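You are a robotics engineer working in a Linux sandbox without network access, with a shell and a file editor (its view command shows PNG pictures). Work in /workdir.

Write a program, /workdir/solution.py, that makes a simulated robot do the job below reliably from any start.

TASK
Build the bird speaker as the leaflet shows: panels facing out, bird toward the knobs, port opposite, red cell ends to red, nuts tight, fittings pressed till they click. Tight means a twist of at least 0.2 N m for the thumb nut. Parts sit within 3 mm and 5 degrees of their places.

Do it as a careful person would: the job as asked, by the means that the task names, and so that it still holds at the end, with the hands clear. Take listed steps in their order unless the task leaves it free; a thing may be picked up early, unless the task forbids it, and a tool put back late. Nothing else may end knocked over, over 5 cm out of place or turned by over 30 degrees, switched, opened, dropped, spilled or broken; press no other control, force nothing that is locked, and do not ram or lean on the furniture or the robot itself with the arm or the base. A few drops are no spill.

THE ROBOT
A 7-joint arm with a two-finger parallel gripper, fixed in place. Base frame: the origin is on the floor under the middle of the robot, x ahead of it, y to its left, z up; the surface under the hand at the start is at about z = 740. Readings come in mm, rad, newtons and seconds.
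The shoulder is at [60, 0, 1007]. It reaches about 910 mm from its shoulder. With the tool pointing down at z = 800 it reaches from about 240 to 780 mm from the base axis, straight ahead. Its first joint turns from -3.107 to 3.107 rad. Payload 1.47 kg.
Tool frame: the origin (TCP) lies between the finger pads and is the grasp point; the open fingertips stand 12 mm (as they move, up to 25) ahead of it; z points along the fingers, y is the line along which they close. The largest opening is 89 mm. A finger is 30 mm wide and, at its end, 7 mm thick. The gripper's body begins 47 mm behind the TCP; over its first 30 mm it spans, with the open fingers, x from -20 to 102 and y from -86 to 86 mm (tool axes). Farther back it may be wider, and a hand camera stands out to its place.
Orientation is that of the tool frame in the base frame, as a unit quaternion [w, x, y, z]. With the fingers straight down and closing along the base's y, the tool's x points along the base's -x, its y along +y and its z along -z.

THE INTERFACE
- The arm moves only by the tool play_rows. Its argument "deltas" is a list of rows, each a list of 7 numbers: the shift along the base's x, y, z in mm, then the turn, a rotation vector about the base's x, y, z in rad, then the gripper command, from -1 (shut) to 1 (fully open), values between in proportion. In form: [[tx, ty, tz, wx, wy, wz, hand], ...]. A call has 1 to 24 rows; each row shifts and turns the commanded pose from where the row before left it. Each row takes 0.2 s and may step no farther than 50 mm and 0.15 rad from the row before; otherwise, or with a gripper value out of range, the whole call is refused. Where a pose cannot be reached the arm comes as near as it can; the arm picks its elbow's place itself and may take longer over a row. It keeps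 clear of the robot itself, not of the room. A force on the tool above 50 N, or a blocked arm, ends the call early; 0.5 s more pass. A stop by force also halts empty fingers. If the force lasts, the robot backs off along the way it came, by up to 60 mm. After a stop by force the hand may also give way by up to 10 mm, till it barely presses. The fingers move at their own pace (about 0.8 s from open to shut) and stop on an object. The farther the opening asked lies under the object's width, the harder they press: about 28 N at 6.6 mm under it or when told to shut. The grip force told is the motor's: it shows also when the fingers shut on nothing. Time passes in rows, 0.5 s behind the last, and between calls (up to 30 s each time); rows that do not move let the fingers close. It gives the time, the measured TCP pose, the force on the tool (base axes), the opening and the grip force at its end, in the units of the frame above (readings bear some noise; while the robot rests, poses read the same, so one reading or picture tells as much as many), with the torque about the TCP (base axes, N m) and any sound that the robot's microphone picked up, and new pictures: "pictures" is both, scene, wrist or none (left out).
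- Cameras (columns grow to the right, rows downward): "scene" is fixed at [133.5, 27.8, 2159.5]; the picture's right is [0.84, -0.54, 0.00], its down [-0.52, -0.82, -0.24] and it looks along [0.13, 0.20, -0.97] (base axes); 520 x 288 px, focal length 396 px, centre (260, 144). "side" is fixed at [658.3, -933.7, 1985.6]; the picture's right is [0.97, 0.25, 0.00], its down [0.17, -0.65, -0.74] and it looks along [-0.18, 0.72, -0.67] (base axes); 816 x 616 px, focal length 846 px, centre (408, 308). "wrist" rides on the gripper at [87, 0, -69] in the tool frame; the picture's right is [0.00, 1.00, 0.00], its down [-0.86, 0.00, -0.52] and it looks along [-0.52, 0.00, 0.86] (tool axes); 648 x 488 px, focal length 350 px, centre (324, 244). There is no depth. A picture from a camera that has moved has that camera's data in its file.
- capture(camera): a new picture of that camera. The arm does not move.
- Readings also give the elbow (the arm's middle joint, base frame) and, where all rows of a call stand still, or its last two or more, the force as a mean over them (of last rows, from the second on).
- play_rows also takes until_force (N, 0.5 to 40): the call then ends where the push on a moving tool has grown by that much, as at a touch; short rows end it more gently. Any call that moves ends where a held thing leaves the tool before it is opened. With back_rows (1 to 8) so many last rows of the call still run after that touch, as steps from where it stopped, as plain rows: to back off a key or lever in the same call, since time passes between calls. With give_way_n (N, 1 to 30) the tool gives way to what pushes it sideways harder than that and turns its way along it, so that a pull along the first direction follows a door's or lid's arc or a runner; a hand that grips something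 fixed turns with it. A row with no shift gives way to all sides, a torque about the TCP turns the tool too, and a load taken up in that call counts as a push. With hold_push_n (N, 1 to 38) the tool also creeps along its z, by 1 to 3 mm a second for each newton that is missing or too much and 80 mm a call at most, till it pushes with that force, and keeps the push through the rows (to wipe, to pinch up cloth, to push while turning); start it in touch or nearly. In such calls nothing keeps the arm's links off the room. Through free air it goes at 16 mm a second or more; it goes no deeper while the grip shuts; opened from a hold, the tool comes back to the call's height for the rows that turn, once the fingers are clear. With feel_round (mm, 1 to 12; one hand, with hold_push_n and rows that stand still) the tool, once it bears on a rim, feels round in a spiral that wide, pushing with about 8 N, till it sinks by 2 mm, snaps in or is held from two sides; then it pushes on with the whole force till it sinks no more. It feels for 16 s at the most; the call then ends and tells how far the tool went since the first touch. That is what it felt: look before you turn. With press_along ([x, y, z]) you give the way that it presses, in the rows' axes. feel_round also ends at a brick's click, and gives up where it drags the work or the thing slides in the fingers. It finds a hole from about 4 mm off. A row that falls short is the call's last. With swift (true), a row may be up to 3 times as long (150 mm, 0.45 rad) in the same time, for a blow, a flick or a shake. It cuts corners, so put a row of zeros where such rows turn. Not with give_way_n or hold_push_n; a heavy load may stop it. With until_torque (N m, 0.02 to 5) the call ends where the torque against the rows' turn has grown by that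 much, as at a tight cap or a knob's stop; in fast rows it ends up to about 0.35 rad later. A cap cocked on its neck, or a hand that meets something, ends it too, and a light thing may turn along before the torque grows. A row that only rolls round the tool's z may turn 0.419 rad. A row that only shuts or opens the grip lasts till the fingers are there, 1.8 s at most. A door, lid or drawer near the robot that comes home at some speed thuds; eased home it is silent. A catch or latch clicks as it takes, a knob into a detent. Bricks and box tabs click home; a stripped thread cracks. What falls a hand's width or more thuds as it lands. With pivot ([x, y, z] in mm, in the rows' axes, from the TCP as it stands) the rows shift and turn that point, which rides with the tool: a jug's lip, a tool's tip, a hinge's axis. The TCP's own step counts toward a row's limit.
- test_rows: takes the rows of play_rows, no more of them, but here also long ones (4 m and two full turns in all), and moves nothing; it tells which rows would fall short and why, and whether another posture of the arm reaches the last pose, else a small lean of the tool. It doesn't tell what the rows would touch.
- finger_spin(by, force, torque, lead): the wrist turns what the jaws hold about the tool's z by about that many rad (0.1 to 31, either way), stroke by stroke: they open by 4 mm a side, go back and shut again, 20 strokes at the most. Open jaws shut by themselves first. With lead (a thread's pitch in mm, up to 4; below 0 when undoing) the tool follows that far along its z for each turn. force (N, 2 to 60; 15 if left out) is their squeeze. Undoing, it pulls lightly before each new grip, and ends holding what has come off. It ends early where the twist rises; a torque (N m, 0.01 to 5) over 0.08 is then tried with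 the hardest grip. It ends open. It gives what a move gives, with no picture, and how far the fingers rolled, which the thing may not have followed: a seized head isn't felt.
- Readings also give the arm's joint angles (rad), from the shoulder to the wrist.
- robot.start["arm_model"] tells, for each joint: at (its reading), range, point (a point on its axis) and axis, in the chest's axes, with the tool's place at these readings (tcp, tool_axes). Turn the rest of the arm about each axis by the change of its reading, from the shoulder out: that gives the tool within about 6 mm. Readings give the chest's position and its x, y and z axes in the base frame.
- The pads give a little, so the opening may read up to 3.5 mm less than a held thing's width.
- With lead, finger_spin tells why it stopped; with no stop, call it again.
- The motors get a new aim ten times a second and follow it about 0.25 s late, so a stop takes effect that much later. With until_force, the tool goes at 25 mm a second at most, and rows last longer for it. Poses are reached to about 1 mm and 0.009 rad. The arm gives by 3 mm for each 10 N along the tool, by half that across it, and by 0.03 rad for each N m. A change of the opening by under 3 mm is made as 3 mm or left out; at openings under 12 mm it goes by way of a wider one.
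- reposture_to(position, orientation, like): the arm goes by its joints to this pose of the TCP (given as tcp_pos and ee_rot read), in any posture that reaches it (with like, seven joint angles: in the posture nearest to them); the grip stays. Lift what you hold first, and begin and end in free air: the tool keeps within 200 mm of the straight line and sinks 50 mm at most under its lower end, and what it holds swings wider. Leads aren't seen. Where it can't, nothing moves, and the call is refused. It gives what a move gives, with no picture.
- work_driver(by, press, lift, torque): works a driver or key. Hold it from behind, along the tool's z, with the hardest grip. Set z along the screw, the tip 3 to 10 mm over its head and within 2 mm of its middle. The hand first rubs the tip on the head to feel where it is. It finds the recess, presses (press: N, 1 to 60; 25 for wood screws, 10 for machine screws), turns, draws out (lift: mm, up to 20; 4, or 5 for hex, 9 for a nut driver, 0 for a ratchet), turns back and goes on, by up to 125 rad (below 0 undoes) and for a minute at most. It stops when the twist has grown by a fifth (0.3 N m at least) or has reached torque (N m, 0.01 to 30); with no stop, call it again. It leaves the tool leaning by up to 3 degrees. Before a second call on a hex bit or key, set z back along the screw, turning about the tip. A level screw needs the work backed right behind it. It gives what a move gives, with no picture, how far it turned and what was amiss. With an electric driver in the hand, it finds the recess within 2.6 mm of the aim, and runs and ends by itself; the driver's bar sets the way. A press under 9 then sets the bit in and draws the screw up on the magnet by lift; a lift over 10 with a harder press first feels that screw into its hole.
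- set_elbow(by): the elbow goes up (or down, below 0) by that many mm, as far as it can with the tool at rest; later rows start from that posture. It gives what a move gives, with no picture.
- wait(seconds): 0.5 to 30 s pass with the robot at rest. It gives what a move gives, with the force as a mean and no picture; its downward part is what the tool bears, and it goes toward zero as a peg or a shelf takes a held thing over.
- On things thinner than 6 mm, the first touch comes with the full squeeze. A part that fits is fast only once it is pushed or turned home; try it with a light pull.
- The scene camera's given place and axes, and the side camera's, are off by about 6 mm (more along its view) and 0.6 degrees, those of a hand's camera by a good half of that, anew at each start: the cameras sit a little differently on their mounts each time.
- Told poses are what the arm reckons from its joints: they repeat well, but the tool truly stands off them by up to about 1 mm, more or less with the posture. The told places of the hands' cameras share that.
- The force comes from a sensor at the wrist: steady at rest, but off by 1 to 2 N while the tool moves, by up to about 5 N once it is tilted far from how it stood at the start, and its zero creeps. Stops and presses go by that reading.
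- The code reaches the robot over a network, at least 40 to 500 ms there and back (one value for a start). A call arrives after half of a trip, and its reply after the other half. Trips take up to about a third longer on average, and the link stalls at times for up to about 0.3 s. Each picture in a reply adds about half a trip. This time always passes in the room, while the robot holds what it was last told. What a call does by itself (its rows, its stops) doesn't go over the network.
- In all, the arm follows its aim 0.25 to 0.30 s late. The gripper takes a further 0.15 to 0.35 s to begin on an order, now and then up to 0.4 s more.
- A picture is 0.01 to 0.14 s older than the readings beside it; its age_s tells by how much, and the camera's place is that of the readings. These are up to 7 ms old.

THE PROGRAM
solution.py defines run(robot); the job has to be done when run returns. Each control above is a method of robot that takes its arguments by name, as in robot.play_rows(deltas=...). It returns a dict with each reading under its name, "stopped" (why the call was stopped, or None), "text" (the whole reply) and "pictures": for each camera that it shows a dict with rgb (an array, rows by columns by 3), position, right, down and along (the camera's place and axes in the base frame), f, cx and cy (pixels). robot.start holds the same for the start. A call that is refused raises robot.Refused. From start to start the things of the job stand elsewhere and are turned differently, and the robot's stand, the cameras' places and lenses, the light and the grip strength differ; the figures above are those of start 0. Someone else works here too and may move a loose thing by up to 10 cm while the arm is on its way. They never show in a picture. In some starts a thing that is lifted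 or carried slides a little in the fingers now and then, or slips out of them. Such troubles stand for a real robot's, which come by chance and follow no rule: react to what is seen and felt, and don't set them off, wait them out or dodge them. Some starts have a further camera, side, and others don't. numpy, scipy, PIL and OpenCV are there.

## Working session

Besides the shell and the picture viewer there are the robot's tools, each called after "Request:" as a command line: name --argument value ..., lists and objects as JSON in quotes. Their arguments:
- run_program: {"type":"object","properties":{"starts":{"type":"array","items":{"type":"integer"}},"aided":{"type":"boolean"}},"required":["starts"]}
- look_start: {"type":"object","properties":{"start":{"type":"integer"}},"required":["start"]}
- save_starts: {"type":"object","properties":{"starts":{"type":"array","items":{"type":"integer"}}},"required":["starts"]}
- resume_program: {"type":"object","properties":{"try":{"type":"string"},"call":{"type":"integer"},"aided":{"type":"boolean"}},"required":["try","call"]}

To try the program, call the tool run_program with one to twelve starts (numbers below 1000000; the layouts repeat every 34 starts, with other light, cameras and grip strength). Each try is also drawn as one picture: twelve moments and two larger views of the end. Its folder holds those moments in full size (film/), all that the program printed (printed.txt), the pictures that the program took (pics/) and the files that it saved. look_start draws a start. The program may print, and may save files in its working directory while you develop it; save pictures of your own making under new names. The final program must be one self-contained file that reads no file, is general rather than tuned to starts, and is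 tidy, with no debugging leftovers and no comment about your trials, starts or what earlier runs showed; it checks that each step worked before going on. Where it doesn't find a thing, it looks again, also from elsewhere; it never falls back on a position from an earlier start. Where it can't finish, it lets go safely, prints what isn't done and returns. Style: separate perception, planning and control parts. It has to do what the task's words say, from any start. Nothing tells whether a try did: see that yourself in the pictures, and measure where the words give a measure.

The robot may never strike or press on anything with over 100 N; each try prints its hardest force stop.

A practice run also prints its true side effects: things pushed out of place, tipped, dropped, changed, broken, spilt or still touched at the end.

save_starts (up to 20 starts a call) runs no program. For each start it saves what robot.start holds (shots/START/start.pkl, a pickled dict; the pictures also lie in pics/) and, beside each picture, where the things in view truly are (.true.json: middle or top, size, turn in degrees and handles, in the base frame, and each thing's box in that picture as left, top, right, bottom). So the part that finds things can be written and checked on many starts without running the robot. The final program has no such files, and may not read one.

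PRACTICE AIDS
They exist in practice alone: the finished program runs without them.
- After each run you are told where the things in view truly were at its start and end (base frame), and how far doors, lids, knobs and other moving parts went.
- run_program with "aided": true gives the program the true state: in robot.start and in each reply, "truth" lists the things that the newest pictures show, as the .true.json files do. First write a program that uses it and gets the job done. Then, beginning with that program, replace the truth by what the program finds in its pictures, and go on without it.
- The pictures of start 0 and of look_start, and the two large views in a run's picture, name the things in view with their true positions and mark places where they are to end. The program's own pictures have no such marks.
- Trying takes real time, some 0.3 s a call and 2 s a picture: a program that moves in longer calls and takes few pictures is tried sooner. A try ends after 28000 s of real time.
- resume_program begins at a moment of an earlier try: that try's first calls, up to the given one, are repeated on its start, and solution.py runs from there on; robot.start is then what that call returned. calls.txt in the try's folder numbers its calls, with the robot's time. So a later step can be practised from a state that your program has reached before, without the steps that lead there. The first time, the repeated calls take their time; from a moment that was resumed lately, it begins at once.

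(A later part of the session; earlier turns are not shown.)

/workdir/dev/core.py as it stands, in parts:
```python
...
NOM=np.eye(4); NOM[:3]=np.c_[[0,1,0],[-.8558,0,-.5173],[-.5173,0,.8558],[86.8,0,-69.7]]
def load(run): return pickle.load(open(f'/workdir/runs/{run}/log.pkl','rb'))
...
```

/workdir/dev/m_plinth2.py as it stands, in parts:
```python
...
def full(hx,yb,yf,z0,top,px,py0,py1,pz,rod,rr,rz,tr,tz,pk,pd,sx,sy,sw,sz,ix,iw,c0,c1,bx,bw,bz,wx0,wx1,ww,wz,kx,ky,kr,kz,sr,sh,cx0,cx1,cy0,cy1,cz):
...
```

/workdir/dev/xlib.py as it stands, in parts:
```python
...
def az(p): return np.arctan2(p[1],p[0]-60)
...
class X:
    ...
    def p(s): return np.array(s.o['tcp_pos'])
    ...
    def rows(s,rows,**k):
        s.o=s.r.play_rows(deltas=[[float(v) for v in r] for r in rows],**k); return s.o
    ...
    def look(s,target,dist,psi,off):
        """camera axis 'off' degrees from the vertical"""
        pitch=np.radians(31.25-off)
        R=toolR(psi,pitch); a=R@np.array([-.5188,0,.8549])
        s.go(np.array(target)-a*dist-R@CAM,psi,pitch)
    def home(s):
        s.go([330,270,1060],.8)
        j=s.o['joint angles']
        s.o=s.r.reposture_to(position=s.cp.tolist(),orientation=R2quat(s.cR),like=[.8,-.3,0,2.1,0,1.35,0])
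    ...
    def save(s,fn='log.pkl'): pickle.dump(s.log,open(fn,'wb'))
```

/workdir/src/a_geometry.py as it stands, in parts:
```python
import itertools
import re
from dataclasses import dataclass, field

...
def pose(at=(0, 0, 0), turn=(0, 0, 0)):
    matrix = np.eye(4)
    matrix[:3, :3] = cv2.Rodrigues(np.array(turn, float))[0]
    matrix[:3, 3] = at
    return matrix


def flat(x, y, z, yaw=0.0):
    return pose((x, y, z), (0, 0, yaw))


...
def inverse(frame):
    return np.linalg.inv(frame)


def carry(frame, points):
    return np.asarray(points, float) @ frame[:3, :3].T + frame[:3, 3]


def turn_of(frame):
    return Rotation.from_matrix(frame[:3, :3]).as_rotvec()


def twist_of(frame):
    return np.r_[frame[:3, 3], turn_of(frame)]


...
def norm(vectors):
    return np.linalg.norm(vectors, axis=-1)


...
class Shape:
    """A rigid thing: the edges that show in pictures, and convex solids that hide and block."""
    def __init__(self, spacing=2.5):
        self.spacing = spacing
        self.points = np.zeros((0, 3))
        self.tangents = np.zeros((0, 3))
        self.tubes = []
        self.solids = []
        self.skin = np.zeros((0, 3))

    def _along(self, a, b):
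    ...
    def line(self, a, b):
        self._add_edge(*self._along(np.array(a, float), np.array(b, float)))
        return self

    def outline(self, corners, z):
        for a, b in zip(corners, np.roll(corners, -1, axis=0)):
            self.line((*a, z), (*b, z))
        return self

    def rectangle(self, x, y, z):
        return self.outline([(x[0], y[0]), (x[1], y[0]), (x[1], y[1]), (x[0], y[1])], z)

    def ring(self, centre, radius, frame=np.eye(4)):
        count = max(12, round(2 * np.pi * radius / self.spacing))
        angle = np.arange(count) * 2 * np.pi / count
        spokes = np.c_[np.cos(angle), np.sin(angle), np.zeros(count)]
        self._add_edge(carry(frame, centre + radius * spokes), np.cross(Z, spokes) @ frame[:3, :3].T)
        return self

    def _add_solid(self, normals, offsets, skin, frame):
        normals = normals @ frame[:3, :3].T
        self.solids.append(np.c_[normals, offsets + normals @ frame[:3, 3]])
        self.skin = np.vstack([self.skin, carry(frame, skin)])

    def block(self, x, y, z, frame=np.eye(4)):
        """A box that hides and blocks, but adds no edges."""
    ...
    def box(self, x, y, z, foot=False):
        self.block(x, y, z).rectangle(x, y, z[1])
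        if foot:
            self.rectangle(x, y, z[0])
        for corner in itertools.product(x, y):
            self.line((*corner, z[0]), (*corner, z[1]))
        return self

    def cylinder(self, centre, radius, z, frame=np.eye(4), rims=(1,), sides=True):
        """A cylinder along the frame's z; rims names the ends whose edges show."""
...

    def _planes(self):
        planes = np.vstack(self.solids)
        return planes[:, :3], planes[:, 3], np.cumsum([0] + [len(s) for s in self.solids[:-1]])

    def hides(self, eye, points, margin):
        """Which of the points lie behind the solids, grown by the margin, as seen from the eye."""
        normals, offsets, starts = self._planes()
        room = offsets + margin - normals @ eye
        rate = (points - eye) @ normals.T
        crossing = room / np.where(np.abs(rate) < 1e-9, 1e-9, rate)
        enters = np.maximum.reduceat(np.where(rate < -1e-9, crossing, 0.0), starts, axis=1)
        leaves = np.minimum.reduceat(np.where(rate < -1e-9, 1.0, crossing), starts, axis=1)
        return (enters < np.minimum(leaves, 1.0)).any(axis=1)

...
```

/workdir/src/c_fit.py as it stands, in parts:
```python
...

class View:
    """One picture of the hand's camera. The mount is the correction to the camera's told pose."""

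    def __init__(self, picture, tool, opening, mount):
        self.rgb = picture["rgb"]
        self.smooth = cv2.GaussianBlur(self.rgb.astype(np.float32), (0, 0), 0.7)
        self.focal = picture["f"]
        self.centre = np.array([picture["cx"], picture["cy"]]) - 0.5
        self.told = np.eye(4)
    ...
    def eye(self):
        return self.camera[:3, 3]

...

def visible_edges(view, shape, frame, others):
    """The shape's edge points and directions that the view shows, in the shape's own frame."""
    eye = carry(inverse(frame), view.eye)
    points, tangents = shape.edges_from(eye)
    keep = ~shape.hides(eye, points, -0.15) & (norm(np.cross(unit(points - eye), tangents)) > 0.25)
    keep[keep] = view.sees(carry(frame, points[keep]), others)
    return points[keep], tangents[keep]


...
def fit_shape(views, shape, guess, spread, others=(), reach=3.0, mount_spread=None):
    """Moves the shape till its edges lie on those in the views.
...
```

```bash
cd /workdir; cat > /tmp/st.py <<'E'
exec(open('/workdir/dev/core.py').read())
for run in ('004_start0','004_start11','004_start15'):
    L=load(run); A=[]
    for e in L:
        T=np.eye(4); T[:3,:3]=e['R']; T[:3,3]=e['p']; v=View(e['pic'],T,0,np.eye(4)); A.append(twist_of(inverse(T)@v.told@inverse(NOM)))
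    A=np.array(A); print(run,np.median(A,0).round(4),A.std(0).round(4)); print(A[:8,:3].round(1).tolist())
E
python3 /tmp/st.py; cat runs/004_start11/pics/008_wrist.json; head -12 runs/004_start11/calls.txt
```

```text
004_start0 [ 0.2687  0.3117 -0.0391 -0.0004 -0.      0.0006] [0.6737 0.5346 0.2493 0.0011 0.0012 0.0011]
[[-1.0, -0.0, -0.2], [-1.1, 0.8, 0.6], [-1.2, -0.5, 0.3], [1.2, 0.7, 0.4], [0.5, 0.9, -0.1], [-0.2, 0.9, -0.2], [-0.6, -0.2, -0.2], [-0.6, -0.4, -0.2]]
004_start11 [-3.676e-01  2.260e-02  6.940e-02  2.000e-04  6.000e-04  1.600e-03] [0.58   0.6223 0.3415 0.001  0.0011 0.0021]
[[-0.2, -0.2, -0.0], [-0.5, -0.9, 0.1], [-0.3, -0.5, 0.3], [-0.2, 0.6, 0.2], [-0.9, -0.0, -0.5], [-0.3, -0.2, -0.0], [-0.3, -0.8, 0.2], [0.6, -1.2, 0.6]]
004_start15 [-8.140e-02 -1.166e-01 -1.142e-01  4.000e-04  1.000e-04 -1.900e-03] [0.7478 0.7349 0.2483 0.001  0.001  0.0012]
[[1.4, -0.9, -0.1], [1.2, 0.3, 0.3], [0.7, -0.9, 0.1], [-0.5, -1.1, -0.1], [-0.1, -0.7, -0.5], [0.8, -0.3, 0.1], [0.3, -0.1, 0.4], [0.6, 0.8, -0.1]]
{"position": [565.9, 298.3, 1239.4], "right": [0.7185, -0.6956, -0.0007], "down": [-0.6663, -0.6886, 0.2863], "along": [-0.1997, -0.2052, -0.9581], "f": 349.9, "cx": 324.0, "cy": 244.0, "age_s": 0.124}1 4.7 s play_rows
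2 6.3 s reposture_to
3 8.5 s play_rows
4 9.0 s capture
5 11.4 s play_rows
6 11.9 s capture
7 15.5 s play_rows
8 16.0 s capture
9 18.5 s play_rows
10 23.4 s play_rows
11 23.9 s capture
12 26.6 s play_rows
```

```bash
cd /workdir; cat > dev/e5.py <<'E'
def run(robot):
    x=X(robot)
    T={t['name']:t for t in robot.start['truth']}
    x.home()
    P=np.array(T['speaker plinth']['centre']); P[2]=770; a=az(P)
    x.look(P,240,a+.5,31)
    def pic(name,rows):
        o=x.rows(rows,pictures='wrist')
        x.log.append(dict(name=name,pic=o['pictures']['wrist'],truth=o.get('truth'),p=x.p,R=x.R,j=o['joint angles'],w=o['width'],cp=x.cp.copy()))
    pic('s',[[0]*6+[1]]); pic('s',[[0]*6+[1]])
    for i in range(12):
        x.cp=x.cp+[.3,0,0]; pic('s',[[.3,0,0,0,0,0,1],[0]*6+[1]])
    for i in range(6):
        x.cp=x.cp+[0,0,-.5]; pic('s',[[0,0,-.5,0,0,0,1],[0]*6+[1]])
    for r in (-2,-1,0,1,2):
        x.look(P,280,a+r,20); pic('plinth',[[0]*6+[1]])
    x.save()
E
cat dev/xlib.py dev/e5.py > solution.py
```

```text
(no output)
```

Request:
run_program --starts '[11]' --aided true

```text
start 11: the program ran to its end; ended at 66 s after 33 calls; force stops 0; side effects: none; picture: runs/006_start11/film.png
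truly, at the start (base frame, mm): speaker plinth middle [338.0, 467.0, 809.0], turned -37.0 degrees; corner post middle [-13.0, 627.0, 796.0], turned -43.0 degrees; corner post middle [106.0, 591.0, 796.0], turned -107.0 degrees; corner post middle [75.0, 545.0, 796.0], turned 47.0 degrees; corner post middle [118.0, 504.0, 796.0], turned -43.0 degrees; bird panel middle [78.0, 679.0, 793.0], turned -43.0 degrees; port panel middle [169.0, 600.0, 793.0], turned -43.0 degrees; rosette panel middle [139.0, 744.0, 793.0], turned -43.0 degrees; rosette panel middle [227.0, 662.0, 793.0], turned -43.0 degrees; top board middle [528.0, 296.0, 761.0], turned -36.0 degrees; small loudspeaker middle [642.0, 258.0, 764.0], turned -36.0 degrees; brass grille middle [601.0, 197.0, 752.0], turned -36.0 degrees; amplifier card middle [427.0, 229.0, 771.0], turned -36.0 degrees; battery cell middle [503.0, 193.0, 755.0], turned -36.0 degrees; wooden knob middle [566.0, 138.0, 754.0], turned -36.0 degrees; battery cell middle [483.0, 166.0, 755.0], turned -36.0 degrees
truly, at the end (base frame, mm): speaker plinth middle [338.0, 467.0, 809.0], turned -37.0 degrees; corner post middle [-13.0, 627.0, 796.0], turned -43.0 degrees; corner post middle [106.0, 591.0, 796.0], turned -107.0 degrees; corner post middle [75.0, 545.0, 796.0], turned 47.0 degrees; corner post middle [118.0, 504.0, 796.0], turned -43.0 degrees; bird panel middle [78.0, 679.0, 793.0], turned -43.0 degrees; port panel middle [169.0, 600.0, 793.0], turned -43.0 degrees; rosette panel middle [139.0, 744.0, 793.0], turned -43.0 degrees; rosette panel middle [227.0, 662.0, 793.0], turned -43.0 degrees; top board middle [528.0, 296.0, 761.0], turned -36.0 degrees; small loudspeaker middle [642.0, 258.0, 764.0], turned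 -36.0 degrees; brass grille middle [601.0, 197.0, 752.0], turned -36.0 degrees; amplifier card middle [427.0, 229.0, 771.0], turned -36.0 degrees; battery cell middle [503.0, 193.0, 755.0], turned -36.0 degrees; wooden knob middle [566.0, 138.0, 754.0], turned -36.0 degrees; battery cell middle [483.0, 166.0, 755.0], turned -36.0 degrees
```

```bash
cd /workdir; cat > /tmp/st.py <<'E'
exec(open('/workdir/dev/core.py').read())
np.set_printoptions(suppress=True,linewidth=200)
exec(open('dev/m_plinth2.py').read().split('sets=[]')[0].split('\n',1)[1])
sh=full(**d); m,fr=pickle.load(open('dev/mounts2.pkl','rb'))[1]
L=load('006_start11'); v0=None
for e in L:
    T=np.eye(4); T[:3,:3]=e['R']; T[:3,3]=e['p']; v=View(e['pic'],T,89,m); t2=v.told@inverse(NOM)
    f=fit_shape([v],sh,fr,[3,3,1e-3,1e-5,1e-5,.02])
    print((e['p']-e['cp']).round(1),(t2[:3,3]-e['cp']).round(1),(f.frame[:3,3]-fr[:3,3]).round(2),round(f.support,2),e['j'])
E
python3 /tmp/st.py
```

```text
[-0.5 -0.4 -0.7] [-1.5 -0.3 -0.7] [-0.23  0.25  0.  ] 0.84 [0.92, 0.41, 0.173, 1.686, -0.08, 1.052, -0.417]
[-0.4 -0.3 -0.5] [-1.4 -0.1 -0.4] [-0.18  0.12  0.  ] 0.85 [0.92, 0.41, 0.173, 1.686, -0.08, 1.052, -0.417]
[-0.7 -0.3 -0.5] [-1.7 -0.1 -0.5] [-0.19  0.11  0.  ] 0.84 [0.92, 0.41, 0.173, 1.686, -0.08, 1.052, -0.417]
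[ 0.1 -0.1 -0.6] [-0.8  0.  -0.4] [-0.   -0.04  0.  ] 0.84 [0.918, 0.412, 0.171, 1.682, -0.08, 1.052, -0.419]
[-0.2 -0.1 -0.6] [-1.1  0.  -0.4] [ 0.07 -0.03  0.  ] 0.84 [0.918, 0.412, 0.171, 1.682, -0.08, 1.052, -0.419]
[-0.5 -0.1 -0.6] [-1.4  0.  -0.4] [ 0.05 -0.02  0.  ] 0.84 [0.918, 0.412, 0.171, 1.682, -0.08, 1.052, -0.419]
[ 0.   0.  -0.3] [-0.7  0.3 -0.3] [0.   0.11 0.  ] 0.84 [0.918, 0.414, 0.171, 1.679, -0.08, 1.054, -0.419]
[-0.4  0.  -0.4] [-1.2  0.3 -0.3] [-0.    0.05  0.  ] 0.84 [0.918, 0.414, 0.171, 1.679, -0.08, 1.054, -0.419]
[-0.7  0.  -0.4] [-1.5  0.3 -0.3] [-0.02  0.07  0.  ] 0.84 [0.918, 0.414, 0.171, 1.679, -0.08, 1.054, -0.419]
[ 0.2  0.2 -0.3] [-0.5  0.6 -0.2] [0.14 0.15 0.  ] 0.83 [0.916, 0.417, 0.171, 1.676, -0.08, 1.054, -0.421]
[-0.3  0.2 -0.4] [-1.   0.6 -0.3] [0.13 0.13 0.  ] 0.83 [0.916, 0.417, 0.171, 1.676, -0.08, 1.054, -0.421]
[-0.6  0.2 -0.4] [-1.3  0.6 -0.3] [0.13 0.11 0.  ] 0.83 [0.916, 0.417, 0.171, 1.676, -0.08, 1.054, -0.421]
[-0.9  0.2 -0.4] [-1.6  0.6 -0.3] [0.08 0.15 0.  ] 0.83 [0.916, 0.417, 0.171, 1.676, -0.08, 1.054, -0.421]
[ 0.1 -0.5 -0.4] [-1.  -0.3 -0.4] [-0.25  0.15  0.  ] 0.83 [0.915, 0.415, 0.171, 1.676, -0.08, 1.054, -0.424]
[ 0.1 -0.4  0.1] [-1.  -0.3  0.1] [-0.23  0.11  0.  ] 0.84 [0.915, 0.415, 0.171, 1.676, -0.08, 1.054, -0.424]
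[-0.1 -0.5 -0.7] [-0.8 -0.5 -0.3] [ 0.05 -0.25  0.  ] 0.82 [0.915, 0.417, 0.171, 1.677, -0.08, 1.052, -0.422]
[ 0.  -0.4 -0.1] [-0.7 -0.5  0.3] [ 0.13 -0.27  0.  ] 0.83 [0.915, 0.417, 0.171, 1.677, -0.08, 1.052, -0.422]
[ 0.  -0.6 -0.6] [-0.9 -0.4 -0.5] [-0.08  0.01  0.  ] 0.84 [0.915, 0.419, 0.171, 1.679, -0.08, 1.049, -0.422]
[ 0.1 -0.5 -0. ] [-0.8 -0.4  0.1] [-0.01 -0.02  0.  ] 0.84 [0.915, 0.419, 0.171, 1.679, -0.08, 1.049, -0.422]
[ 0.  -0.7 -0.4] [-0.9 -0.3 -0.5] [-0.03  0.15  0.  ] 0.84 [0.915, 0.419, 0.171, 1.681, -0.08, 1.047, -0.422]
[-1.   0.4  0.4] [-1.8  0.6  0.6] [-0.34 -0.03  0.  ] 0.84 [1.234, 0.298, -0.188, 1.712, -0.134, 1.225, 2.063]
[-0.7  0.6  0.2] [-1.3  0.8  0.2] [0.07 0.03 0.  ] 0.82 [1.122, 0.23, -0.07, 1.841, -0.185, 0.974, 1.117]
[-1.3  0.9  0.7] [-2.   0.9  0.7] [ 0.06 -0.09  0.  ] 0.84 [0.969, 0.204, 0.073, 1.899, -0.023, 0.845, 0.019]
[-1.2  1.1  0.1] [-2.1  1.6  0.3] [0.09 0.25 0.  ] 0.84 [0.815, 0.234, 0.22, 1.845, 0.138, 0.965, -1.079]
[-0.9  1.   0.4] [-1.8  1.4  0.5] [-0.29  0.17  0.  ] 0.83 [0.757, 0.305, 0.284, 1.712, 0.098, 1.22, -2.033]
```

```bash
cd /workdir; cat > /tmp/st.py <<'E'
exec(open('/workdir/dev/core.py').read())
np.set_printoptions(suppress=True,linewidth=200)
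for run in ('004_start0','004_start11','004_start15','006_start11'):
    L=load(run); A=[];H=[];b=[]
    for e in L:
        T=np.eye(4); T[:3,:3]=e['R']; T[:3,3]=e['p']; v=View(e['pic'],T,0,np.eye(4)); t2=v.told@inverse(NOM); A.append(np.r_[t2[:3,3]-e['p'],turn_of(t2@inverse(T))*1000,turn_of(inverse(T)@t2)*1000])
        H.append(np.c_[np.eye(3),t2[:3,:3]]); b.append(t2[:3,3]-e['p'])
    A=np.array(A); print(run,np.median(A,0).round(2),A.std(0).round(2)); print(np.linalg.lstsq(np.vstack(H),np.concatenate(b),rcond=.05)[0].round(2))
    for n in ('plinth','fit','case'):
        k=[e['name']==n for e in L]
        if any(k): print('   ',n,np.median(A[k],0).round(2))
E
python3 /tmp/st.py
```

```text
004_start0 [-0.35 -0.73 -0.01 -0.37  0.99 -0.68 -0.38 -0.04  0.61] [0.25 0.26 0.25 1.03 0.83 1.07 1.06 1.21 1.09]
[-0.4  -0.75  0.38  0.1  -0.03  0.42]
    plinth [-0.39 -0.84  0.06 -0.5   1.06 -0.65 -0.32  0.64  0.37]
    fit [-0.24 -0.72  0.01 -0.15  0.72 -0.16 -0.48 -0.21  0.15]
    case [-0.35 -0.72 -0.07 -0.45  1.08 -0.96 -0.56  0.14  0.96]
004_start11 [-0.83  0.26 -0.05 -0.06 -0.2  -1.6   0.22  0.55  1.64] [0.3  0.28 0.33 1.25 1.06 2.06 0.98 1.13 2.11]
[-0.76  0.21  0.17 -0.08 -0.05  0.28]
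    plinth [-0.76  0.14 -0.15 -0.06 -0.19 -0.23 -0.07  0.54  0.33]
    fit [-0.85  0.27 -0.   -0.35  0.1  -1.84  0.23  0.91  1.81]
    case [-0.84  0.32 -0.22  0.05 -0.26 -2.28  0.7   0.24  2.27]
004_start15 [ 0.41  0.85  0.15  0.38  0.61  1.99  0.39  0.07 -1.89] [0.35 0.26 0.2  0.87 0.87 1.17 1.04 1.01 1.18]
[ 0.43  0.91  0.29 -0.04  0.2   0.12]
    plinth [ 0.29  0.78  0.2   0.16  0.82  1.99  0.04 -0.04 -1.95]
    fit [ 0.36  0.85  0.13  0.48  0.69  1.65  0.62  0.3  -1.64]
    case [ 0.55  0.88  0.19  0.55  0.45  2.05 -0.12  0.04 -2.24]
006_start11 [-0.89  0.21  0.1   0.94  1.28 -0.64  1.31  0.89  0.65] [0.15 0.15 0.12 0.57 0.61 0.36 0.92 0.6  0.36]
[-0.87  0.18  0.04  0.05 -0.01 -0.06]
    plinth [-0.79  0.24  0.1   0.32  0.3  -0.56 -0.7   0.34  0.29]
```

```bash
cd /workdir; python3 - <<'E'
s=open('src/a_geometry.py').read()
s=s.replace("import itertools\nimport re\n","import functools\nimport itertools\nimport re\n")
s=s.replace('''    def _planes(self):
        planes''','''    @functools.cached_property
    def _planes(self):
        planes''').replace("self._planes()","self._planes")
open('src/a_geometry.py','w').write(s)
E
cat > src/b_parts.py <<'E'

# =============================================================================
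# The kit and the hand: shapes, colours, grips and places
# =============================================================================

SIGNS = ((-1, -1), (1, -1), (1, 1), (-1, 1))
ROD, ROD_TOP = 56.0, 139.0
DECK, POCKET, BOX_TOP = 24.0, 19.6, 129.6   # heights above the bench
TRAY_FLOOR = 6.0
ALONG_X = pose(turn=(0, np.pi / 2, 0))      # lays a cylinder's axis along x
DOWNWARD = pose(turn=(np.pi, 0, 0))
CAMERA = pose((86.8, 0, -69.8), (0, -0.5437, 0)) @ flat(0, 0, 0, np.pi / 2)
FULL_OPENING = 88.8

# Colours against the bench's wood, as spans of log red, log red/green and log green/blue.
COLOURS = {
    "walnut": [((-0.75, -0.05), (0.05, 0.22), (-0.22, -0.02))],
    "dark": [((-1.6, -0.45), (-0.01, 0.16), (-0.34, -0.08))],
    "yellow": [((-0.35, 0.45), (-0.08, 0.06), (0.17, 0.6))],
    "brass": [((-0.6, 0.45), (-0.14, 0.12), (0.22, 0.8)), ((0.28, 0.7), (-0.26, -0.13), (-0.25, 0.5))],
    "orange": [((-0.35, 0.35), (0.13, 0.28), (-0.04, 0.22))],
    "red": [((-0.8, 0.4), (0.32, 1.2), (-0.45, 0.0))],
    "blue": [((-1.6, -0.1), (-1.0, -0.38), (-0.95, -0.5))],
    "green": [((-1.8, -0.2), (-0.8, -0.24), (-0.22, 0.2))],
    "black": [((-2.5, -0.5), (-0.3, -0.08), (-0.5, -0.2))],
    "pale": [((0.12, 0.6), (-0.17, -0.06), (-0.22, -0.07))],
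    "white": [((-0.1, 0.7), (-0.32, -0.14), (-0.4, -0.18))],
}


def finger_length(opening):
    """How far the fingertips stand ahead of the TCP."""
    return np.sqrt(55.0 ** 2 - (opening / 2 - 9) ** 2) - 30


def add_fingers(shape, opening):
    tip = finger_length(opening)
    for side in (-1, 1):
        for thickness, span in ((7, (tip - 15, tip)), (13.5, (tip - 40, tip - 15)),
                                (24, (tip - 52, tip - 40)), (42, (tip - 85, tip - 52))):
            shape.block((-15.5, 15.5), sorted((side * opening / 2, side * (opening / 2 + thickness))), span)
    return shape


@functools.cache
def finger_shape(opening):
    return add_fingers(Shape(), opening)


@functools.cache
def hand_shape(opening):
    return (add_fingers(Shape(), opening).block((-22, 22), (-52, 52), (-77, -47))
            .block((-29, 29), (-52, 52), (-105, -77)).block((-52, -25), (-18, 18), (-130, -85))
            .block((68, 106), (-16, 16), (-100, -47)).block((29, 95), (-16, 16), (-170, -100))
            .cylinder((0, 0), 39, (-150, -105), rims=(), sides=False)
            .cylinder((0, 0), 48, (-290, -150), rims=(), sides=False))


@dataclass
class Grip:
    tool: np.ndarray    # the tool's pose in the part's frame
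    width: float
    room: float         # how much wider the fingers come and go
    cost: float


def pinch(point, bite, width, room, yaws, tilts=(0.0,), rolls=(0.0,), cost=0.0):
    """Grips from above about a point that lies bite behind the fingertips.

    They tilt about the line along which the fingers close, and roll across it."""
    back = pose((0, 0, bite - finger_length(width)))
    return [Grip(flat(*point, yaw) @ DOWNWARD @ pose(turn=roll * X) @ pose(turn=tilt * Y) @ back,
                 width, room, cost + 3 * abs(tilt) + 20 * abs(roll))
            for yaw in yaws for tilt in tilts for roll in rolls]


def spaced(count):
    return np.arange(count) * 2 * np.pi / count


def both_ways(*sizes):
    return (0.0, *sizes, *np.negative(sizes))


def patch(x, y, z, count=24):
    """Points strewn evenly through a box."""
    share = np.outer(np.arange(count) + 0.5, (0.8192, 0.6710, 0.5497)) % 1
    low, high = np.array([x, y, z], float).T
    return low + share * (high - low)


def band(inner, outer, z, count=24):
    """Points strewn evenly over a flat ring."""
    angle, radius = np.arange(count) * 2.4, np.sqrt(np.linspace(inner ** 2, outer ** 2, count))
    return np.c_[radius * np.cos(angle), radius * np.sin(angle), np.full(count, z)]


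@dataclass(eq=False)
class Kind:
    name: str
    shape: Shape
    paint: list                     # pairs of a colour and points that show it
    symmetry: int                   # it looks the same this often in a turn about its z; 0 if round
    grips: list = field(default_factory=list)
    stands: float = TRAY_FLOOR      # its height above the bench in the tray
    leans: tuple = (0.0, 0.0)       # how far it may lean there, about its x and y


def plinth_kind():
    shape = Shape(3).block((-77, 77), (-123, 77), (6, POCKET))
    shape.rectangle((-77, 77), (-124, 77), DECK).rectangle((-70.3, 70.3), (-122.4, -78), DECK + 0.35)
    near, far = ROD - 13.55, ROD + 13.55
    for x, y in (((-77, 77), (-124, -far)), ((-77, 77), (far, 77)), ((-77, 77), (-near, near)),
                 ((-near, near), (-far, far)), ((-77, -far), (-far, far)), ((far, 77), (-far, far))):
        shape.block(x, y, (6, DECK))
    for a, b in SIGNS:
        rod = (a * ROD, b * ROD)
        shape.cylinder(rod, 2.7, (POCKET, 127.6), rims=(0,)).cylinder(rod, 3.0, (127.6, ROD_TOP - 1), rims=(0,))
        shape.ring((*rod, ROD_TOP), 2.2)
        shape.rectangle((a * near, a * far), (b * near, b * far), DECK)
    shape.box((-25.2, 25.2), (-37.2, -26.8), (DECK, 32)).rectangle((-20.4, 20.4), (-33.05, -30.95), 32)
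    for y in (-1, 30):
        bed = ((-37.4, 37.4), (y - 13, y + 13))
        shape.block(*bed, (DECK, 25.6)).rectangle(*bed, 25.6)
        for a in (-1, 1):
            shape.box(sorted((a * 33.3, a * 37)), (y - 8.8, y + 8.8), (25.6, 41.8))
        for a, b in SIGNS:
            shape.box(sorted((a * 22.2, a * 27.9)), sorted((y + b * 9.7, y + b * 12.4)), (25.6, 35.8))
    for x in (-40, 40):
        shape.cylinder((x, -100), 6, (DECK, 25.8), sides=False).cylinder((x, -100), 2.7, (25.8, 37.6))
    deck = np.vstack([patch((-72, 72), (48, 74), (DECK, DECK)), patch((-72, 72), (-74, -42), (DECK, DECK))])
    return Kind("plinth", shape, [("yellow", patch((-67, 67), (-119, -81), (DECK, DECK), 60)), ("walnut", deck)],
                symmetry=1, stands=0.0)


def leaflet_kind():
    lean = pose(turn=(-0.51, 0, 0))
    shape = Shape(8).block((-210, 210), (0, 4), (0, 297), lean)
    corners = carry(lean, [(-210, 0, 297), (-210, 0, 0), (210, 0, 0), (210, 0, 297)])
    for a, b in zip(corners, np.roll(corners, -1, axis=0)):
        shape.line(a, b)
    margin = np.vstack([patch((-205, 205), (0, 0), (4, 16), 40), patch((-205, 205), (0, 0), (16, 290), 40)])
    return Kind("leaflet", shape, [("white", carry(lean, margin))], symmetry=1, stands=0.0, leans=(0.05, 0.0))


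def cell_kind():
    shape = Shape(2).cylinder((0, 0), 9, (-32.5, 31), ALONG_X, rims=(0, 1)).ring((0, 0, 19.2), 9.02, ALONG_X)
    paint = [("blue", patch((-29, 16), (-5, 5), (0, 4))), ("red", patch((22, 29), (-5, 5), (0, 4), 10))]
    return Kind("cell", shape, paint, 1, pinch((0, 0, 0), 5, 18, 8, spaced(2), both_ways(0.2)),
                stands=15.0, leans=(0.0, 0.04))


def card_kind():
    shape = Shape(2).box((-30, 30), (-0.78, 0.78), (7.7, 51), foot=True).box((-14.3, 14.3), (-10.8, -0.78), (15, 36))
    shape.block((-20, 20), (-0.78, 0.78), (0, 7.7))
    green = np.vstack([patch((-28, 28), (0, 0), (40, 49)), patch((-28, 28), (0, 0), (12, 49))])
    return Kind("amplifier card", shape, [("green", green)], 1, pinch((0, 0, 46), 5, 1.6, 20, spaced(2)),
                leans=(0.05, 0.02))


def post_kind():
    side, groove, depth = 13.0, 4.5, 6.8
    corners = [(-side, -side), (side, -side), (side, -groove), (depth, -groove), (depth, groove), (side, groove),
               (side, side), (groove, side), (groove, depth), (-groove, depth), (-groove, side), (-side, side)]
    shape = Shape(2.5).outline(corners, 100).ring((0, 0, 100), 3.45).outline(corners, 0)
    for corner in corners:
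        shape.line((*corner, 0), (*corner, 100))
    for x, y in (((-side, depth), (-side, depth)), ((depth, side), (-side, -groove)),
                 ((-side, -groove), (depth, side)), ((groove, side), (groove, side))):
        shape.block(x, y, (0, 100))
    grips = pinch((0, 0, 86), 9, 26, 12, spaced(4), both_ways(0.25, 0.5, 0.75), both_ways(0.06))
    paint = np.vstack([patch((-11, 11), (-11, 11), (100, 100)), patch((-11, 11), (-11, 11), (5, 95))])
    return Kind("post", shape, [("dark", paint)], 1, grips, leans=(0.01, 0.01))


def panel_kind():
    shape = Shape(3).box((-48.25, 48.25), (-4, 4), (0, 94.2), foot=True).block((-36, 36), (-9, -4), (12, 82))
    grips = pinch((0, 0, 89), 5, 8, 14, spaced(2))
    for x in (-1, 1):
        for yaw in spaced(2):
            outward = -x * np.cos(yaw)
            for reach, tilt in ((0, 0.25), (30, 0.25), (38, 0.5), (40, 0.75), (41, 1.0)):
                grips += pinch((x * reach, 0, 88), 6, 8, 14, [yaw], [outward * tilt], both_ways(0.07, 0.14))
    return Kind("panel", shape, [("pale", patch((-46, 46), (-2.5, 2.5), (94.2, 94.2), 40))], 1, grips,
                leans=(0.06, 0.0))


def board_kind():
    shape = Shape(3).rectangle((-69, 69), (-69, 69), 10).rectangle((-69, 69), (-69, 69), 0)
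    for radius in (23.1, 31.1, 32.9):
        shape.ring((0, 0, 10), radius)
    grips = []
    for (a, b), yaw in zip(SIGNS, spaced(4)):
        shape.ring((a * ROD, b * ROD, 10), 3.5).line((a * 69, b * 69, 0), (a * 69, b * 69, 10))
        shape.block((-69, 69), (17.6, 69), (0, 10), flat(0, 0, 0, yaw))
        grips += pinch(carry(flat(0, 0, 0, yaw), (0, 43.3, 5)), 9, 51.4, 10, yaw + spaced(2), both_ways(0.2))
    paint = np.vstack([band(36, 64, 10, 40), *(patch((a * 62, a * 66), (b * 62, b * 66), (10, 10), 5) for a, b in SIGNS)])
    return Kind("top board", shape, [("orange", paint)], 4, grips, stands=16.0)


def round_kinds():
    yaws, tilts = spaced(24), both_ways(0.15, 0.3)
    nut = Shape(2).cylinder((0, 0), 12.7, (3.5, 13.5), rims=(0, 1)).cylinder((0, 0), 7, (0, 3.5), rims=(), sides=False)
    speaker = Shape(2).cylinder((0, 0), 26.5, (28, 36), rims=(0, 1)).ring((0, 0, 36), 19.5)
    speaker.cylinder((0, 0), 16.4, (0, 12), rims=(0,)).cylinder((0, 0), 15, (12, 28), rims=(), sides=False)
    grille = Shape(2).cylinder((0, 0), 30, (0, 12.8), rims=(0, 1)).ring((0, 0, 13.3), 25.2)
    knob = Shape(2).cylinder((0, 0), 12, (0, 15.3), rims=(0, 1)).ring((0, 0, 17), 10.3)
    return (Kind("thumb nut", nut, [("brass", band(0, 10.5, 13.5))], 0, pinch((0, 0, 8.5), 5, 25.4, 10, yaws)),
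            Kind("loudspeaker", speaker, [("black", band(21.5, 25, 36, 40))], 0,
                 pinch((0, 0, 32), 2.5, 53, 10, yaws, tilts)),
            Kind("grille", grille, [("brass", band(26.5, 29, 13.3, 40))], 0, pinch((0, 0, 8), 5, 60, 10, yaws, tilts)),
            Kind("knob", knob, [("red", band(0, 10, 16))], 0, pinch((0, 0, 11), 5, 24, 10, yaws, tilts)))


PLINTH, LEAFLET = plinth_kind(), leaflet_kind()
CELL, CARD, POST, PANEL, BOARD = cell_kind(), card_kind(), post_kind(), panel_kind(), board_kind()
NUT, SPEAKER, GRILLE, KNOB = round_kinds()
E
python3 - <<'E'
s=open('/workdir/src/c_fit.py').read()
old=s[s.index("class View:"):s.index("def visible_edges")]
new='''def camera_pose(picture):
    told = np.eye(4)
    told[:3] = np.column_stack([picture[key] for key in ("right", "down", "along", "position")])
    return pose(told[:3, 3], turn_of(told))


class View:
    """One picture of the hand's camera. The mount is the correction to the camera's told pose."""

    def __init__(self, picture, opening, mount):
        self.smooth = cv2.GaussianBlur(picture["rgb"].astype(np.float32), (0, 0), 0.7)
        self.size = np.array(self.smooth.shape[1::-1])
        self.focal = picture["f"]
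        self.centre = np.array([picture["cx"], picture["cy"]]) - 0.5
        self.told = camera_pose(picture)
        self.tool = self.told @ inverse(CAMERA)
        self.opening = opening
        self.mount = mount

    @property
    def camera(self):
        return self.told @ self.mount

    @property
    def eye(self):
        return self.camera[:3, 3]

    def project(self, points):
        local = carry(inverse(self.camera), points)
        return self.centre + self.focal * local[..., :2] / np.maximum(local[..., 2:], 1.0)

    def sample(self, image, pixels):
        pixels = pixels.astype(np.float32)
        return cv2.remap(image, pixels[..., 0], pixels[..., 1], cv2.INTER_LINEAR, borderMode=cv2.BORDER_REPLICATE)

    def lookup(self, image, points):
        pixels = np.clip(self.project(points) + 0.5, 0, self.size - 1).astype(int)
        return image[pixels[..., 1], pixels[..., 0]]

    @functools.cached_property
    def clear(self):
        """The pixels that show neither the fingers nor the picture's border."""
        mask = np.zeros(self.size[::-1], np.uint8)
        mask[5:-5, 5:-5] = 1
        for corners in finger_shape(round(self.opening)).pieces:
            hull = cv2.convexHull(self.project(carry(self.tool, corners)).astype(np.int32))
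            cv2.fillConvexPoly(mask, hull, 0)
        return cv2.erode(mask, np.ones((5, 5), np.uint8)) > 0

    def sees(self, points, others=()):
        """Which points lie in the picture, hidden neither by the fingers nor by the other things."""
        seen = self.lookup(self.clear, points)
        for shape, frame in others:
            back = inverse(frame)
            seen[seen] = ~shape.hides(carry(back, self.eye), carry(back, points[seen]), 0.8)
        return seen

    @functools.cached_property
    def tones(self):
        """Each pixel's colour against the bench's wood, which takes out exposure and colour cast."""
        logs = np.log(self.smooth + 8)
        tones = np.dstack([logs[..., 0], logs[..., 0] - logs[..., 1], logs[..., 1] - logs[..., 2]])
        lit = tones[::4, ::4][tones[::4, ::4, 0] > 4.6]
        wood = np.array([5.2, 0.23, 0.31])
        for width in (0.1, 0.07, 0.05, 0.04):
            alike = lit[norm(lit[:, 1:] - wood[1:]) < width]
            if len(alike) > 200:
                wood = np.median(alike, axis=0)
        return tones - wood.astype(np.float32)

    def likeness(self, colour):
        """How well each pixel has the colour, 0 to 1."""
        misses = [np.maximum(np.abs(self.tones - np.mean(spans, axis=1)) - np.ptp(spans, axis=1) / 2, 0)
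                  for spans in COLOURS[colour]]
        return np.max([np.exp(-np.square(miss / (0.12, 0.035, 0.045)).sum(axis=2)) for miss in misses], axis=0)


'''
s=s.replace(old,new)
open('/workdir/src/c_fit.py','w').write(s)
s=open('/workdir/src/a_geometry.py').read()
s=s.replace('''        self.skin = np.zeros((0, 3))
''','''        self.pieces = []
''').replace('''        self.skin = np.vstack([self.skin, carry(frame, skin)])
''','''        self.pieces.append(carry(frame, skin))
''').replace('''    @functools.cached_property
    def _planes''','''    @functools.cached_property
    def skin(self):
        return np.vstack(self.pieces)

    @functools.cached_property
    def _planes''')
open('/workdir/src/a_geometry.py','w').write(s)
E
cat > dev/core.py <<'E'
import sys,pickle,glob,time
for f in sorted(glob.glob('/workdir/src/[a-y]_*.py')): exec(compile(open(f).read(),f,'exec'))
np.set_printoptions(suppress=True,linewidth=200,precision=3)
def load(run): return pickle.load(open(f'/workdir/runs/{run}/log.pkl','rb'))
def truth(L):
    T={}
    for e in L:
        for t in e['truth'] or []: T[(t['name'],tuple(t['centre']))]=t
    return list(T.values())
def mkview(pic,w,mount):
    v=View(pic,w,mount); v.rgb=pic['rgb']; return v
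def views(L,name,mount): return [mkview(e['pic'],e['w'],mount) for e in L if e['name']==name]
def overlay(view,items,s=3,others=(),crop=True,pad=25):
    im=cv2.resize(view.rgb,None,fx=s,fy=s,interpolation=cv2.INTER_CUBIC); A=[]
    for shape,frame in items:
        P,T=visible_edges(view,shape,frame,[o for o in list(items)+list(others) if o[1] is not frame])
        if not len(P): continue
        uv=(view.project(carry(frame,P))+.5)*s-.5; A.append(uv); k=2 if s>1.4 else 1
        for u,v in uv: im[int(round(v)):int(round(v))+k,int(round(u)):int(round(u))+k]=(0,255,0)
    if crop and A:
        A=np.vstack(A); lo=np.maximum(A.min(0)-pad,0).astype(int); hi=(A.max(0)+pad).astype(int); im=im[lo[1]:hi[1],lo[0]:hi[0]]
    return im
def save(ims,fn='/workdir/v/m.png',W=1950):
    x=y=h=0; pos=[]
    for i in ims:
        if x+i.shape[1]>W and x: x=0;y+=h;h=0
        pos.append((x,y)); x+=i.shape[1]+2; h=max(h,i.shape[0]+2)
    C=np.zeros((y+h,max(p[0]+i.shape[1] for p,i in zip(pos,ims)),3),np.uint8)
    for (x,y),i in zip(pos,ims): C[y:y+i.shape[0],x:x+i.shape[1]]=i
    cv2.imwrite(fn,C[...,::-1])
E
cat > /tmp/t.py <<'E'
exec(open('/workdir/dev/core.py').read())
print(CAMERA)
M=pickle.load(open('dev/mounts2.pkl','rb')); RUNS=('004_start0','004_start11','004_start15')
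pal=dict(walnut=(150,80,200),dark=(90,0,90),yellow=(255,255,0),brass=(255,200,0),orange=(255,128,0),red=(255,0,0),blue=(0,0,255),green=(0,255,0),black=(0,90,90),pale=(0,255,255),white=(255,255,255))
ims=[]
for r,m in zip(RUNS,M):
    L=load(r); V=views(L,'over',m[0])[1:]+views(L,'case',m[0])[6:7]
    for v in V:
        im=(v.rgb*.25).astype(np.float32)
        for c in pal:
            l=v.likeness(c)[...,None]; im=im*(1-l)+l*np.array(pal[c])
        im[~v.clear]=v.rgb[~v.clear]*[1,1,2.]; ims.append(im.clip(0,255).astype(np.uint8)[:430])
save(ims)
E
python3 /tmp/t.py
```

```text
[[  0.     -0.856  -0.517  86.8  ]
 [  1.      0.      0.      0.   ]
 [  0.     -0.517   0.856 -69.8  ]
 [  0.      0.      0.      1.   ]]
```

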